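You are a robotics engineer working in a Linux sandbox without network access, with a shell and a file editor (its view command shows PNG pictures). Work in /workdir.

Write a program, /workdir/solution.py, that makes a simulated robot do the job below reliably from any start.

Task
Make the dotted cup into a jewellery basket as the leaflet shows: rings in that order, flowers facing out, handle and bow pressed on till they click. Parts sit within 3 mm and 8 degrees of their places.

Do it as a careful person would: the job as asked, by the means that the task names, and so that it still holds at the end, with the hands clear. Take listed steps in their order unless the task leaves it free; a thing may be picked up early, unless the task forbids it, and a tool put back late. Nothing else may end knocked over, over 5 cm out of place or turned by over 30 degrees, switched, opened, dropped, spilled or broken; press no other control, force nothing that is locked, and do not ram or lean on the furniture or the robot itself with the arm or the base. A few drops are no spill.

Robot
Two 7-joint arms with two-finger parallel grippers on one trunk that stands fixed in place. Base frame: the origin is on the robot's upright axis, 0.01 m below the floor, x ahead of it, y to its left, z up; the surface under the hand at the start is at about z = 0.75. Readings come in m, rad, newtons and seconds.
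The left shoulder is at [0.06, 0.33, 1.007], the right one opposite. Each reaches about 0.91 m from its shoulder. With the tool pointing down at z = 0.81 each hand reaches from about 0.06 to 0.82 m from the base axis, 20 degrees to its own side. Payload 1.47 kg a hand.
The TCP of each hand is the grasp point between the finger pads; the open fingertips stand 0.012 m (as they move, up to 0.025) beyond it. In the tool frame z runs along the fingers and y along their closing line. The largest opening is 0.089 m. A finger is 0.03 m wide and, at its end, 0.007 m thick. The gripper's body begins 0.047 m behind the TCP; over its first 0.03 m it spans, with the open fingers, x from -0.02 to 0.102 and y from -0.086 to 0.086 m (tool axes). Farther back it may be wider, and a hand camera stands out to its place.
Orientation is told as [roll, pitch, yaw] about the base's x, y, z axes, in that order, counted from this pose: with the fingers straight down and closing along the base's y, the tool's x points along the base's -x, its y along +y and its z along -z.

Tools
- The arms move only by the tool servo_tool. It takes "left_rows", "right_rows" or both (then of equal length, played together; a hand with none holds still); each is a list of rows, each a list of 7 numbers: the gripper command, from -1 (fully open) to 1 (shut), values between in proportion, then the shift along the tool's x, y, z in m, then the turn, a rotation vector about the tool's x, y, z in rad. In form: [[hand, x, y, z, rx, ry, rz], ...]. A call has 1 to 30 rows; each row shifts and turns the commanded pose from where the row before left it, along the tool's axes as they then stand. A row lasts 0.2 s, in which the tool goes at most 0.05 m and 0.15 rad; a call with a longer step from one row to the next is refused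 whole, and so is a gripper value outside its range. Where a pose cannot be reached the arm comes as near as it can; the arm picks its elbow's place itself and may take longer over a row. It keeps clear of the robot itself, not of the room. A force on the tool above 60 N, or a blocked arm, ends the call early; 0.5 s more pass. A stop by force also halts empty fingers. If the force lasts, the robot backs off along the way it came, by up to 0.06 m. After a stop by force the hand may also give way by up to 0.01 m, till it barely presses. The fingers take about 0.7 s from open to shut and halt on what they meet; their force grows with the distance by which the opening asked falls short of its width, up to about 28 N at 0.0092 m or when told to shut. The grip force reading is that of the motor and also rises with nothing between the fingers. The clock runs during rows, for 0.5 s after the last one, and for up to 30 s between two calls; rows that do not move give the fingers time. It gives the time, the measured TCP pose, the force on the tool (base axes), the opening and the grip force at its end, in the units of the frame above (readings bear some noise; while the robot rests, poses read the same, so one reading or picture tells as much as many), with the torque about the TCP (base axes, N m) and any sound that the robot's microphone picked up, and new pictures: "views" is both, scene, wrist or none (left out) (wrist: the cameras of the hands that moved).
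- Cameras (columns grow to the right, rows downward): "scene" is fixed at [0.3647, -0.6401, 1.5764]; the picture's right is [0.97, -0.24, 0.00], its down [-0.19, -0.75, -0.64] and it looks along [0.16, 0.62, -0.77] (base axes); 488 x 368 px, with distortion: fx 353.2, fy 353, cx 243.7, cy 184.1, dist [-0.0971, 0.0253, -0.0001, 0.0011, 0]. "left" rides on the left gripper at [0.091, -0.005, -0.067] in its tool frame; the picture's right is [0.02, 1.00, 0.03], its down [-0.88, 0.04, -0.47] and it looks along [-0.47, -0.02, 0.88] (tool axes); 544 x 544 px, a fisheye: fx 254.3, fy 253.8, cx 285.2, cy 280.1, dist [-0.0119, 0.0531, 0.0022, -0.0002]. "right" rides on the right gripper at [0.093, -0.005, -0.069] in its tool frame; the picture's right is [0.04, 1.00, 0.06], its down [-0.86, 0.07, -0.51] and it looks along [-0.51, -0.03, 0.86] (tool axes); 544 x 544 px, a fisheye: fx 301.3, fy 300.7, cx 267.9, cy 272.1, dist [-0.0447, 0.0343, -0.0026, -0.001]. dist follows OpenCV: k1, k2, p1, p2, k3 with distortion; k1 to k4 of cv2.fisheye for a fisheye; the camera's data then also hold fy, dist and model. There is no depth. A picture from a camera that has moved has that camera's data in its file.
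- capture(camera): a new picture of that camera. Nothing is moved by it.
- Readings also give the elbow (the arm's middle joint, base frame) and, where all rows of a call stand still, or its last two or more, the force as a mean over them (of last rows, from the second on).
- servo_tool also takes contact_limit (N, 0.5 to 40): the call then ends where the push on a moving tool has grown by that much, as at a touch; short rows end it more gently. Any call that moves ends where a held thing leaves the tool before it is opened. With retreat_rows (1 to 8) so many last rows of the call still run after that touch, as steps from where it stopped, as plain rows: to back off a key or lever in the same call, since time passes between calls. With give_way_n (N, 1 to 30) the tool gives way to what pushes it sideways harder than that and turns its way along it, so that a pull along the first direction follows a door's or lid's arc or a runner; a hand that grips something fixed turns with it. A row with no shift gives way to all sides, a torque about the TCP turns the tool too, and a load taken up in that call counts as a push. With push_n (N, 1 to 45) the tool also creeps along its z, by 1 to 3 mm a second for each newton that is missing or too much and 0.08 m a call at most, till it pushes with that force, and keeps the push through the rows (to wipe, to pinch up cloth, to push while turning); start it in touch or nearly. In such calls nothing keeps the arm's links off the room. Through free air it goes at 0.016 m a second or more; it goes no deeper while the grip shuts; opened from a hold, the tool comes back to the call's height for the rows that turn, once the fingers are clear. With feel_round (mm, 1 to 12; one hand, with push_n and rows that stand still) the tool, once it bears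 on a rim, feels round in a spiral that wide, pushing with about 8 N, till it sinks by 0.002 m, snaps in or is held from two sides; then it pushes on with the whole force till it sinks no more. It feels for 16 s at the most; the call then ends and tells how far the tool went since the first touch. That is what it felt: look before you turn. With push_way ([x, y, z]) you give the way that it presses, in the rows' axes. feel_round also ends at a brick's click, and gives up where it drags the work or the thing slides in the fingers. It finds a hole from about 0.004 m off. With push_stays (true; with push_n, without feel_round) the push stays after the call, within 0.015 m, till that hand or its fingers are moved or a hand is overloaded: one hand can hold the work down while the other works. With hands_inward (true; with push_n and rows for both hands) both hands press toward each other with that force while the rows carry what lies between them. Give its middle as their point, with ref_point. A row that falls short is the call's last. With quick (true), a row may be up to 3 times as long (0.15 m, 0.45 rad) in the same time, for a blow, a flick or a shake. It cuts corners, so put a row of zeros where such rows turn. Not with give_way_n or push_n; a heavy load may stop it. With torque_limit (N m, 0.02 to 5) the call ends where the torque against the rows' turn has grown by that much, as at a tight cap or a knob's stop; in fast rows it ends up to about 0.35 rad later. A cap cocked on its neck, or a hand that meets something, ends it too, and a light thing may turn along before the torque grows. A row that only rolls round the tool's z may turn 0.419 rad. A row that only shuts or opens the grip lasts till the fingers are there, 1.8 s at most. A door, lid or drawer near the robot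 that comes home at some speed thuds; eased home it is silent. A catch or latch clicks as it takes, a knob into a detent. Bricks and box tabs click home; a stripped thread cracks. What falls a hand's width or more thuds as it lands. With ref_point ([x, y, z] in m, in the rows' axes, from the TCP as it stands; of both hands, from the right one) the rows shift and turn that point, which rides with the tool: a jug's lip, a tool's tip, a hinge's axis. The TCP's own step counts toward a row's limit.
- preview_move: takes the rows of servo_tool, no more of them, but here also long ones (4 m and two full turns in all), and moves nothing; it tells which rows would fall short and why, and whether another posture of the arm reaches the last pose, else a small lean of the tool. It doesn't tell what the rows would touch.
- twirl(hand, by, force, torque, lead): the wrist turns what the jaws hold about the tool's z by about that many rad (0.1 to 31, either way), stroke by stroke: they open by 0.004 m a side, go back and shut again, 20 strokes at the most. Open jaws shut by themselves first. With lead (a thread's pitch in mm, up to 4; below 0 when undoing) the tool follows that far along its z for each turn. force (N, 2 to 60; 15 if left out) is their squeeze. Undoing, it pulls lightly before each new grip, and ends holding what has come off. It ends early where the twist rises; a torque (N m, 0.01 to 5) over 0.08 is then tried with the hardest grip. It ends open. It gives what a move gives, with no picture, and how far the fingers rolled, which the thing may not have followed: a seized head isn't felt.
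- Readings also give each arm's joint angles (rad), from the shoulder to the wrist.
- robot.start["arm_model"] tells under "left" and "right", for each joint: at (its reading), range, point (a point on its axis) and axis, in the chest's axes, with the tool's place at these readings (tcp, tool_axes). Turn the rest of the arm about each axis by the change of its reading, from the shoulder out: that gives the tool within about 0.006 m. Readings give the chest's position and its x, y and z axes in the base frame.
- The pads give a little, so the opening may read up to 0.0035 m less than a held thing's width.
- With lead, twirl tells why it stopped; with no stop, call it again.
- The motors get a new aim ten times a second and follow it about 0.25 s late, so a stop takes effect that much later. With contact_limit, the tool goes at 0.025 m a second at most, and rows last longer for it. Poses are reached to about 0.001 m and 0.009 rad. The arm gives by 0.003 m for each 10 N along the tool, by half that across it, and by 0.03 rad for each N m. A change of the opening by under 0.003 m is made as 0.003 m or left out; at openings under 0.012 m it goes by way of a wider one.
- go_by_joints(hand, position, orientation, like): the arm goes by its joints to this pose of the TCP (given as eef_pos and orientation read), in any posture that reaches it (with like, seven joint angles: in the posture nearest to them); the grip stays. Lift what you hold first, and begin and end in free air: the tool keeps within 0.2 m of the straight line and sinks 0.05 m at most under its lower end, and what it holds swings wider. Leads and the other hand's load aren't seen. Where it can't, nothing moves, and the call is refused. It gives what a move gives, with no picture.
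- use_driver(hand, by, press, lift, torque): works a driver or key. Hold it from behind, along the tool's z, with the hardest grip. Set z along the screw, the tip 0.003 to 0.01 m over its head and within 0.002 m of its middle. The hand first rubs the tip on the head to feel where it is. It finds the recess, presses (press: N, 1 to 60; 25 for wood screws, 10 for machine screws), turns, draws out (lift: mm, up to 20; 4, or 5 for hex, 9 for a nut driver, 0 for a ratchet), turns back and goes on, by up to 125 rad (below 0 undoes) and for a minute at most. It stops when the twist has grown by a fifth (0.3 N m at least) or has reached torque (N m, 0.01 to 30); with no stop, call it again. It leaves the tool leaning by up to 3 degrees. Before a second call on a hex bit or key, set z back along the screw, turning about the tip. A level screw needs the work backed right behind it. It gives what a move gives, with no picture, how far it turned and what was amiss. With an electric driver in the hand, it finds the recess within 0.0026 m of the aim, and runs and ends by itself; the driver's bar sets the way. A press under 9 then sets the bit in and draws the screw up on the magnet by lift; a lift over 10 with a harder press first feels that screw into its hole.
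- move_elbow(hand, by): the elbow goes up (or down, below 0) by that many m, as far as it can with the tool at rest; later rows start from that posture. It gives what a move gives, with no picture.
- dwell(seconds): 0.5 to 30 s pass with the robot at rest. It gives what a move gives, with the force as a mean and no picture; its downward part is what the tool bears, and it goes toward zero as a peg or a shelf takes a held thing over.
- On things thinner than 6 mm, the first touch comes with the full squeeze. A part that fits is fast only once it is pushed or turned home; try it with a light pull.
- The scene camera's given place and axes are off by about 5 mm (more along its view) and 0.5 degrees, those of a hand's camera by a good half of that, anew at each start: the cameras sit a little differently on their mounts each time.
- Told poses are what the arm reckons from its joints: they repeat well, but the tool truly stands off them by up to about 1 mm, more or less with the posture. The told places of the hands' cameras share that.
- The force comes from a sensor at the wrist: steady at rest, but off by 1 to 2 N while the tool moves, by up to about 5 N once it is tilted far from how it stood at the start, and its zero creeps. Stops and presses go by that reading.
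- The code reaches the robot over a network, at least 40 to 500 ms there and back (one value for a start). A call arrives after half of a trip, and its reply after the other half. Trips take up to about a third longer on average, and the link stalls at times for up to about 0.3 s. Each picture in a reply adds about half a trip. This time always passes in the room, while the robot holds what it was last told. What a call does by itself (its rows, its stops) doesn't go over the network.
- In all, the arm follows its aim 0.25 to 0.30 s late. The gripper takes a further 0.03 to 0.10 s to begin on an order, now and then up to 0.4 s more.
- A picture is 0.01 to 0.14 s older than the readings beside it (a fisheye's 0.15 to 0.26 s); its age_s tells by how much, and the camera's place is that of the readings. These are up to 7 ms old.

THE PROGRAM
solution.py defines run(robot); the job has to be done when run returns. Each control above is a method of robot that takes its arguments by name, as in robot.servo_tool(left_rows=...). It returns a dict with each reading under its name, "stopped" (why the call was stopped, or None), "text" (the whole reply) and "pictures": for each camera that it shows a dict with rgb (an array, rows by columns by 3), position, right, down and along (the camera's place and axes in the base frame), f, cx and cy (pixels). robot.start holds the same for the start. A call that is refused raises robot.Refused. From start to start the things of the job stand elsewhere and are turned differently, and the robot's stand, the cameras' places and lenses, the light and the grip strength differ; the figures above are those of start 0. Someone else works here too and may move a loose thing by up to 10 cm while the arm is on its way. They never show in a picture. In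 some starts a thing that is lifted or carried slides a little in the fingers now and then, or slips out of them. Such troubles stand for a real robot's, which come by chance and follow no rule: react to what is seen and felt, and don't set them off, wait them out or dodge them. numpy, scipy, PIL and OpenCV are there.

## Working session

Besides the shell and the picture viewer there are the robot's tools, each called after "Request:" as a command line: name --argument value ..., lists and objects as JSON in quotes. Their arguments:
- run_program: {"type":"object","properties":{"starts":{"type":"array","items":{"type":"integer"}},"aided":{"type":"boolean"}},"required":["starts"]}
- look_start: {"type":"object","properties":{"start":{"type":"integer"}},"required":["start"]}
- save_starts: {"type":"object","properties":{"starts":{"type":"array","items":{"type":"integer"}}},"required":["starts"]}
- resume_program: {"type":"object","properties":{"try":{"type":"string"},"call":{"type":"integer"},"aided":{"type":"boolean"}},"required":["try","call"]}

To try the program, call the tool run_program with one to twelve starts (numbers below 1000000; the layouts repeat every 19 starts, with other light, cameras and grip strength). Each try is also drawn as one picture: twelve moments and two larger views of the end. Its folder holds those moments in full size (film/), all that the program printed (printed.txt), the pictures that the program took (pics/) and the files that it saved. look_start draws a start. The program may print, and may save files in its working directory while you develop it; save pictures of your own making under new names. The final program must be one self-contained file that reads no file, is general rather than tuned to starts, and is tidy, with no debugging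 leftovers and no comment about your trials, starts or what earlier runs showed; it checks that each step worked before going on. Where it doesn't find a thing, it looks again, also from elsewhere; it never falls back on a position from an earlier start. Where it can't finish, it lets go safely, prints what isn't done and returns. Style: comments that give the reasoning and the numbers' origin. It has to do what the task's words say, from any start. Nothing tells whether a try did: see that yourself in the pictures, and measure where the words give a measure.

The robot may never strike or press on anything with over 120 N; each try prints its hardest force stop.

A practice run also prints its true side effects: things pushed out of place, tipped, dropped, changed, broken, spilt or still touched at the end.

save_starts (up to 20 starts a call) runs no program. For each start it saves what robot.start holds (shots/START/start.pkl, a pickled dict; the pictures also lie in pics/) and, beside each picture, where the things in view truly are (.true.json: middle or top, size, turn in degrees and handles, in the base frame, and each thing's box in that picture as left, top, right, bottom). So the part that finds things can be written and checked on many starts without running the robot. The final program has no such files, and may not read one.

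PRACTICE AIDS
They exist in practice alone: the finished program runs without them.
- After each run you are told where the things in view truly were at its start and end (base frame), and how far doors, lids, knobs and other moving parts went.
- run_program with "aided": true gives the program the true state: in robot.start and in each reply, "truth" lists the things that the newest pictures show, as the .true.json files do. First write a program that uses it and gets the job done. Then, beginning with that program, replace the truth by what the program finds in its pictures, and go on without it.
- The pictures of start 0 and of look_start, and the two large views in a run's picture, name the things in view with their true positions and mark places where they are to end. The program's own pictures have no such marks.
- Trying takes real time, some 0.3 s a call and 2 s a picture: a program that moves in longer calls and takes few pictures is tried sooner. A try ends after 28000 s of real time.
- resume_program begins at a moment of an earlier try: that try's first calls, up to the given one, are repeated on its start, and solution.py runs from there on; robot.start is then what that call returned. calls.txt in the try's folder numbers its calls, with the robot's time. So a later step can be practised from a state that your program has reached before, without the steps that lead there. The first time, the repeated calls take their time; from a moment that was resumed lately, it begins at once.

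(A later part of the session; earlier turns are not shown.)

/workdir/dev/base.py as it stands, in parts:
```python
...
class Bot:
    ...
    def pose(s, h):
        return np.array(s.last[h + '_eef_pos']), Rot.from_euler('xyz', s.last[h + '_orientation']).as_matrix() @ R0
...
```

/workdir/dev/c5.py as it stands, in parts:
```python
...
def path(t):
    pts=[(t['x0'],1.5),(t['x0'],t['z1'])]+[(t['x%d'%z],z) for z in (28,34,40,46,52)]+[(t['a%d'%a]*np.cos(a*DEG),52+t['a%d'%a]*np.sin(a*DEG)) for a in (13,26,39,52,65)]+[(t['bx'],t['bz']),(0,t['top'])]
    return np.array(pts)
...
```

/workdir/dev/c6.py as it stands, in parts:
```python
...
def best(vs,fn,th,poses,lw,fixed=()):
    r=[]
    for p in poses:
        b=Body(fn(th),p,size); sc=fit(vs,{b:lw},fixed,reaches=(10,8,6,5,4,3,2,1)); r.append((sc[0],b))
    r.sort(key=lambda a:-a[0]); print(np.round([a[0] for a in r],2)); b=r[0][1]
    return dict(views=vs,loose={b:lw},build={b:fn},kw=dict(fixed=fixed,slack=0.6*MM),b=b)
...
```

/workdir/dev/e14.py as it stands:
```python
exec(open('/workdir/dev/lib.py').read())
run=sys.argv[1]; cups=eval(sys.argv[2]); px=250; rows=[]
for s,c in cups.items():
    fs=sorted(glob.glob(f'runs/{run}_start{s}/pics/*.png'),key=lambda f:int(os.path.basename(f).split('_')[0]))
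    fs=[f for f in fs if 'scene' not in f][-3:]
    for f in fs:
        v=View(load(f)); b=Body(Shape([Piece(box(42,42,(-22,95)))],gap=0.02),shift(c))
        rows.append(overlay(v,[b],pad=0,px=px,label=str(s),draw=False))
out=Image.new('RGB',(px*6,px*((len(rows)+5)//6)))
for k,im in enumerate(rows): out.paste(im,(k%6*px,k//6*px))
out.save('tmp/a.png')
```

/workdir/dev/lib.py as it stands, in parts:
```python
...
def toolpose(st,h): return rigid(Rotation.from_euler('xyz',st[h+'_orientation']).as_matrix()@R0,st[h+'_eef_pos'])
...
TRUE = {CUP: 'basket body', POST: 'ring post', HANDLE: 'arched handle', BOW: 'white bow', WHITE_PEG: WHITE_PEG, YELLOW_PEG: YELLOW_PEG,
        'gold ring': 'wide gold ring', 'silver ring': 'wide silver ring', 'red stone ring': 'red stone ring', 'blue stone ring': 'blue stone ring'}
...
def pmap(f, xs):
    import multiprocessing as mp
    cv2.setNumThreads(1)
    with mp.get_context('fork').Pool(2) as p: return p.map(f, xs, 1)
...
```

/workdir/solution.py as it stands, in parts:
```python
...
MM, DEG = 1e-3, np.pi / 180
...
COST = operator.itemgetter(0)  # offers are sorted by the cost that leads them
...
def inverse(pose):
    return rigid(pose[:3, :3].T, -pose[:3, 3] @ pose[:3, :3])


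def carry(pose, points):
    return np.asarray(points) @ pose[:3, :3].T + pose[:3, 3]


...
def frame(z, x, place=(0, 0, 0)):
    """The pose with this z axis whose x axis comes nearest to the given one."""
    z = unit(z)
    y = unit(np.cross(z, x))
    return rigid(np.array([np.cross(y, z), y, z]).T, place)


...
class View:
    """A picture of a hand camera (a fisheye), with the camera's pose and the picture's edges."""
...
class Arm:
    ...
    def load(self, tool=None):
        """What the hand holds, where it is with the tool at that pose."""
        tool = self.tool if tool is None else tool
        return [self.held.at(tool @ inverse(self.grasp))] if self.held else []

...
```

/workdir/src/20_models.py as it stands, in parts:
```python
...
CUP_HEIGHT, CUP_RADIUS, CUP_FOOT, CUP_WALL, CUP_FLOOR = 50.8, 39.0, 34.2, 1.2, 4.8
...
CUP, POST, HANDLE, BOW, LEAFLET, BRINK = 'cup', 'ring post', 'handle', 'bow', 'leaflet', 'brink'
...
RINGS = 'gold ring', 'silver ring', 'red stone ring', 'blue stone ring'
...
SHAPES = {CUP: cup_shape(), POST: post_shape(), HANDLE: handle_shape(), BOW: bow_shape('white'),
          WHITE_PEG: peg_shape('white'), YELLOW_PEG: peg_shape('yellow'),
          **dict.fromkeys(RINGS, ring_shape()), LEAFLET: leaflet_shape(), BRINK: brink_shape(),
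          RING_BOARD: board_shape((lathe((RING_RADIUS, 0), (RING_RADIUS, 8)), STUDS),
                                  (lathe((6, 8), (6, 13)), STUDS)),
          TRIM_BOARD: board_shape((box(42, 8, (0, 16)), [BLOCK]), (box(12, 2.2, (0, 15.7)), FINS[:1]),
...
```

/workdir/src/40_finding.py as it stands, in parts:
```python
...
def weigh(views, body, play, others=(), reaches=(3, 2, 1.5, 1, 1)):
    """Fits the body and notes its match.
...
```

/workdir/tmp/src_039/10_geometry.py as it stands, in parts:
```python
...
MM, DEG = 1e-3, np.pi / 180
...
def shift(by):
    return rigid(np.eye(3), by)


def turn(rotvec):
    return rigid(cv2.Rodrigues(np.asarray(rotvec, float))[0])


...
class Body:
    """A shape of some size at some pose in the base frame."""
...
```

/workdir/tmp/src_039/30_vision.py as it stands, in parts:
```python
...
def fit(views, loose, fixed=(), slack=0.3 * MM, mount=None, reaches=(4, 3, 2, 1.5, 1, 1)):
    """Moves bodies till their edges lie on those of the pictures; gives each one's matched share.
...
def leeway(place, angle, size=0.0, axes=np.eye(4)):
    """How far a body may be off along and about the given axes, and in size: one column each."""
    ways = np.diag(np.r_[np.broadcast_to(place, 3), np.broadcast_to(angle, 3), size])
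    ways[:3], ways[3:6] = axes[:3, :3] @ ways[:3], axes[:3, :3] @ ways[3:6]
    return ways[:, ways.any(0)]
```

```bash
cd /workdir && cmp solution.py tmp/final_050.py && cmp solution.py runs/050_start434/solution.py && echo "solution.py is the tested file" && cat > dev/e19.py <<'EOF'
exec(open('/workdir/dev/lib.py').read())
# cup x y z yaw | white x y yaw | yellow x y yaw | ring start places (gold, blue, red, silver)
T={423:((.442,-.001,.757,-91),(.401,.001,-94),(.482,-.002,88),[(.692,.336),(.627,.262),(.697,.267),(.622,.331)]),
424:((.439,.023,.765,-81),(.401,.017,-81),(.476,.03,99),[(.581,.347),(.646,.361),(.66,.296),(.595,.282)]),
425:((.419,0,.759,-87),(.381,-.003,-85),(.458,.003,94),[(.661,.311),(.613,.228),(.678,.246),(.596,.294)]),
426:((.399,0,.763,-88),(.361,0,-90),(.437,.002,94),[(.529,.212),(.531,.278),(.595,.211),(.596,.277)]),
427:((.398,-.002,.757,-87),(.361,-.004,-86),(.436,.001,94),[(.544,.229),(.609,.231),(.542,.294),(.607,.296)]),
428:((.46,0,.763,-90),(.419,0,-91),(.5,.001,91),[(.737,.194),(.666,.199),(.742,.264),(.671,.269)]),
429:((.4,0,.77,-87),(.361,-.002,-87),(.439,.002,92),[(.634,.19),(.658,.254),(.572,.213),(.595,.279)]),
430:((.402,-.001,.762,-88),(.363,-.001,-89),(.441,0,91),[(.609,.186),(.664,.107),(.676,.173),(.597,.119)]),
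431:((.402,.001,.762,-88),(.36,0,-90),(.444,.003,94),[(.669,.259),(.671,.187),(.598,.184),(.596,.257)]),
432:((.452,-.004,.76,-90),(.413,-.004,-90),(.49,-.005,89),[(.681,.3),(.659,.237),(.744,.278),(.722,.215)]),
433:((.491,-.021,.766,-86),(.45,-.023,-86),(.533,-.018,93),[(.674,-.044),(.756,.016),(.685,.027),(.745,-.055)]),
434:((.418,-.021,.76,-88),(.379,-.022,-89),(.457,-.019,93),[(.662,.193),(.718,.156),(.756,.213),(.699,.25)])}
st=pickle.load(open('shots/0/start.pkl','rb')); mount={h:inverse(toolpose(st,h))@View(st['pictures'][h]).pose for h in('left','right')}
for s,(c,w,y,rs) in T.items():
    ax=np.array([np.cos(c[3]*DEG),np.sin(c[3]*DEG)])
    fs=[f for f in sorted(glob.glob(f'runs/050_start{s}/pics/*.json'),key=lambda f:int(os.path.basename(f).split('_')[0])) if 'scene' not in f]; tips=[]
    for f in fs:
        j=json.load(open(f)); tips.append(carry(frame(j['along'],j['right'],j['position'])@inverse(mount['left' if 'left' in os.path.basename(f) else 'right']),Z*0.022))
    d=[np.linalg.norm(np.array(tips)-np.r_[r,c[2]+0.004],axis=1) for r in rs]
    print(s,'pegs along rim mm',[round(float((np.array(p[:2])-c[:2])@ax)*1000,1) for p in (w,y)],'deg',w[2]-c[3],y[2]-c[3]-180,[n for _,n in sorted((x.argmin(),n) for x,n in zip(d,'gold blue red silver'.split()))])
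open('tmp/cups.txt','w').write(str({s:t[0][:3] for s,t in T.items()}))
EOF
python3 dev/e19.py && sed -i 's/px=250/px=210/' dev/e14.py && python3 dev/e14.py 050 "$(cat tmp/cups.txt)"
```

```text
solution.py is the tested file
423 pegs along rim mm [-1.3, 0.3] deg -3 -1 ['gold', 'blue', 'red', 'silver']
424 pegs along rim mm [-0.0, -1.1] deg 0 0 ['gold', 'blue', 'red', 'silver']
425 pegs along rim mm [1.0, -1.0] deg 2 1 ['gold', 'blue', 'red', 'silver']
426 pegs along rim mm [-1.3, -0.7] deg -2 2 ['gold', 'blue', 'red', 'silver']
427 pegs along rim mm [0.1, -1.0] deg 1 1 ['gold', 'blue', 'red', 'silver']
428 pegs along rim mm [-0.0, -1.0] deg -1 1 ['gold', 'blue', 'red', 'silver']
429 pegs along rim mm [-0.0, 0.0] deg 0 -1 ['gold', 'blue', 'red', 'silver']
430 pegs along rim mm [-1.4, 0.4] deg -1 -1 ['gold', 'blue', 'red', 'silver']
431 pegs along rim mm [-0.5, -0.5] deg -2 2 ['gold', 'blue', 'red', 'silver']
432 pegs along rim mm [-0.0, 1.0] deg 0 -1 ['gold', 'blue', 'red', 'silver']
433 pegs along rim mm [-0.9, -0.1] deg 0 -1 ['gold', 'blue', 'red', 'silver']
434 pegs along rim mm [-0.4, -0.6] deg -1 1 ['gold', 'blue', 'red', 'silver']
```

View /workdir/tmp/a.png

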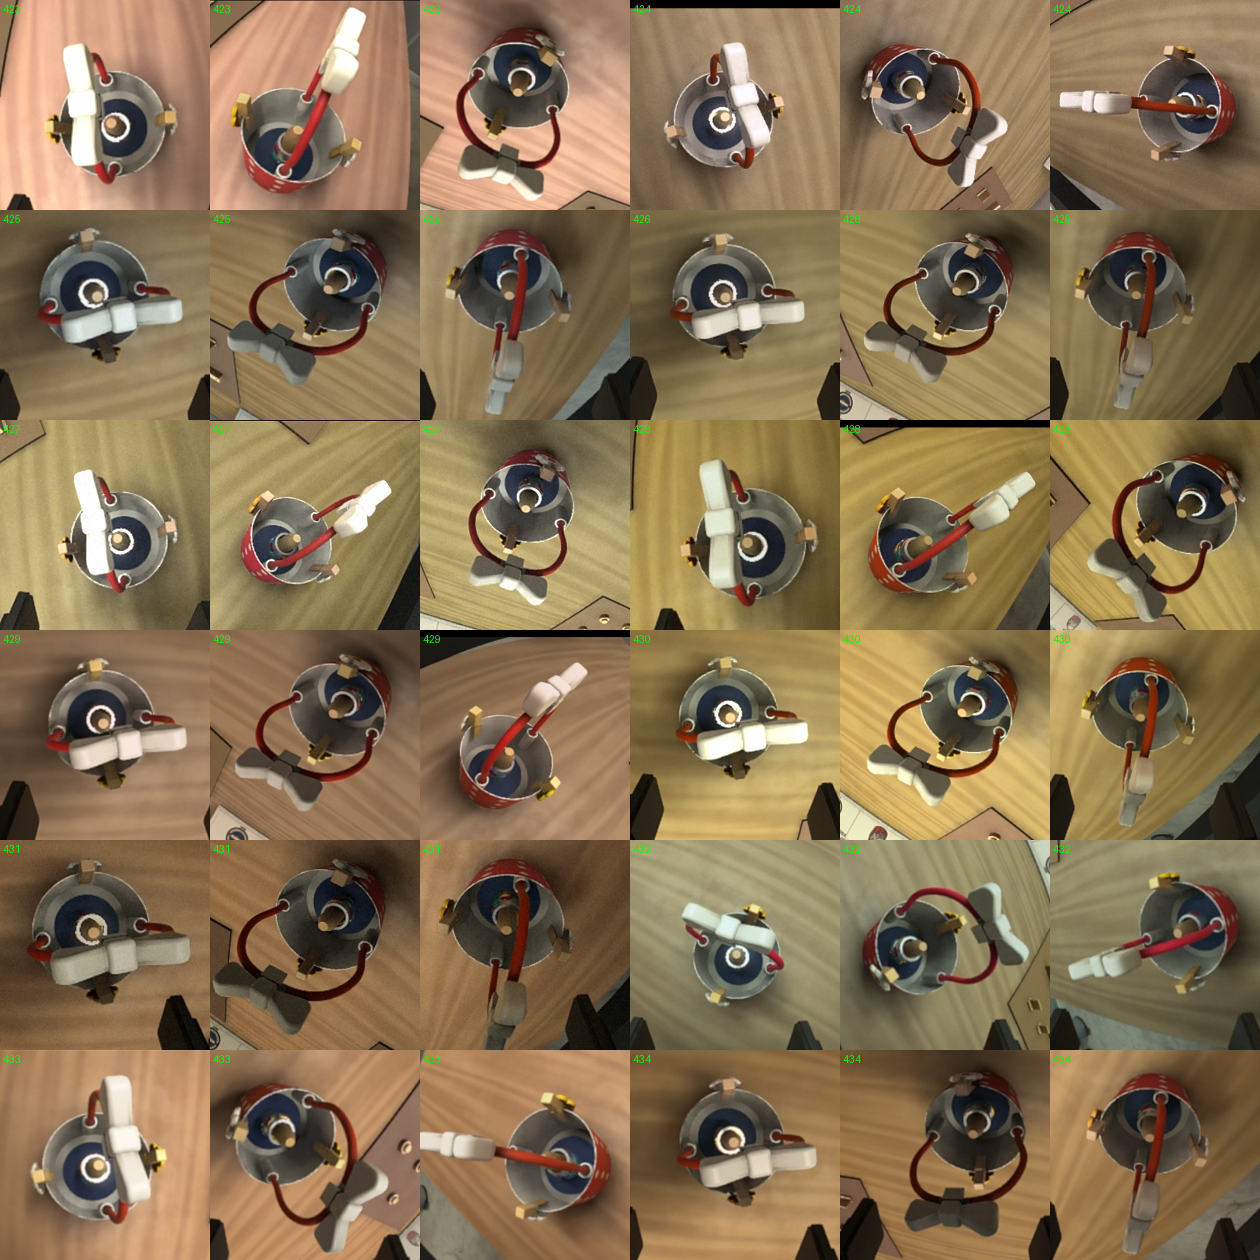

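```bash
cd /workdir && cat > dev/e20.py <<'EOF'
exec(open('/workdir/dev/lib.py').read())
rows=[]
for d in sorted(glob.glob('runs/0[234][1359]_start*/log.pkl')):
    if int(d[5:8]) not in (29,31,33,35): continue
    L=pickle.load(open(d,'rb')); t=L['log'][-1]['truth']
    c=np.array(t['basket body']['centre'][:2]); off=lambda n:(np.array(t[TRUE[n]]['centre'][:2])-c)/MM
    if max(np.linalg.norm(off(n)) for n in RINGS)>8 or np.linalg.norm(off(BOW))>8: continue
    B=L['beliefs'][-1][1]; bel=(B[POST][0]-B[CUP][0])[:2,3]/MM
    rows.append((np.linalg.norm(off(POST)),np.linalg.norm(bel-off(POST)),max(np.linalg.norm(off(n)) for n in RINGS),max(np.linalg.norm(off(n)-off(POST)) for n in RINGS)))
rows=np.array(rows); print(len(rows),'runs')
for k,n in enumerate(('post off','post belief error','worst ring off cup','worst ring off post')): print(n,np.percentile(rows[:,k],[50,75,90,100]).round(2))
fs=[f for f in sorted(glob.glob('runs/050_start428/pics/*.png'),key=lambda f:int(os.path.basename(f).split('_')[0])) if 'scene' not in f]
views=[View(load(f)) for f in fs[-3:]]
cup=Body(SHAPES[CUP],shift([.46,0,.7372])@turn(-Z*np.pi/2),1.02,CUP)
weigh(views,cup,leeway(3*MM,(0,0,2*DEG),0.02),reaches=(10,8,6,4,3,2,1))
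post=Body(SHAPES[POST],cup.pose@shift(Z*CUP_FLOOR*MM*cup.size),cup.size,POST)
print(fit(views,{cup:leeway(MM,(0,0,DEG)),post:leeway((2*MM,2*MM,0.5*MM),0)},slack=1.5*MM), 'size %.3f'%cup.size,'428 post off',(post.pose-cup.pose)[:2,3]/MM)
EOF
python3 dev/e20.py
```

```text
41 runs
post off [0.   1.   1.   1.41]
post belief error [0.53 0.72 1.02 1.29]
worst ring off cup [1.41 2.24 2.24 3.16]
worst ring off post [1.41 2.   2.24 2.83]
[0.6365 0.6775 0.    ] size 0.995 428 post off [0.7277 0.0054]
```

```bash
cd /workdir && cat > dev/e21.py <<'EOF'
exec(open('/workdir/dev/lib.py').read())
A={373:(.401,.001,.762),374:(.402,.001,.762),375:(.452,.002,.76),376:(.478,-.04,.766),377:(.421,-.022,.76),378:(.401,0,.774),379:(.402,0,.775),380:(.401,0.002,.774),381:(.412,0.002,.756),382:(.419,-.002,.758),383:(.44,-.017,.761),384:(.412,0,.776)}
def one(a):
    run,s,c=a
    fs=[f for f in sorted(glob.glob(f'runs/{run}_start{s}/pics/*.png'),key=lambda f:int(os.path.basename(f).split('_')[0])) if 'scene' not in f]
    views=[View(load(f)) for f in fs[-3:]]; best=[]
    for size in (0.94,1,1.07):
        cup=Body(SHAPES[CUP],shift(np.array(c)-Z*0.0254*size)@turn(-Z*87*DEG),size,CUP)
        best.append((fit(views,{cup:leeway(3*MM,(0,0,4*DEG),0.02)},slack=1.5*MM,reaches=(10,8,6,4,3,2,1))[0],cup))
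    cup=max(best,key=COST)[1]; post=Body(SHAPES[POST],cup.pose@shift(Z*CUP_FLOOR*MM*cup.size),cup.size,POST)
    m=fit(views,{cup:leeway(MM,(0,0,DEG)),post:leeway((2*MM,2*MM,0.5*MM),0)},slack=1.5*MM,reaches=(6,4,3,2,1,1))
    o=np.linalg.norm((post.pose-cup.pose)[:2,3])/MM
    return '%d: %.1f (ring at most %.1f)%s'%(s,o,o+1.8*cup.size,'' if m[:2].min()>0.4 else ' ?')
for run,T in (('046',A),('050',eval(open('tmp/cups.txt').read()))): print(run,'; '.join(pmap(one,[(run,s,c) for s,c in T.items()])))
EOF
python3 dev/e21.py; cmp solution.py runs/050_start434/solution.py && echo same
```

```text
046 373: 0.6 (ring at most 2.3); 374: 0.8 (ring at most 2.7); 375: 0.9 (ring at most 2.6); 376: 0.4 (ring at most 2.3); 377: 0.3 (ring at most 2.0); 378: 0.3 (ring at most 2.1); 379: 0.9 (ring at most 2.8); 380: 0.2 (ring at most 1.9); 381: 0.2 (ring at most 1.9); 382: 0.5 (ring at most 2.3); 383: 0.7 (ring at most 2.6); 384: 0.9 (ring at most 2.8)
050 423: 0.7 (ring at most 2.5); 424: 0.7 (ring at most 2.4); 425: 0.2 (ring at most 2.0); 426: 0.5 (ring at most 2.3); 427: 0.5 (ring at most 2.2); 428: 0.7 (ring at most 2.5); 429: 0.9 (ring at most 2.7); 430: 0.9 (ring at most 2.7); 431: 0.5 (ring at most 2.4); 432: 0.3 (ring at most 2.0); 433: 0.1 (ring at most 1.9); 434: 0.5 (ring at most 2.3)
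same
```

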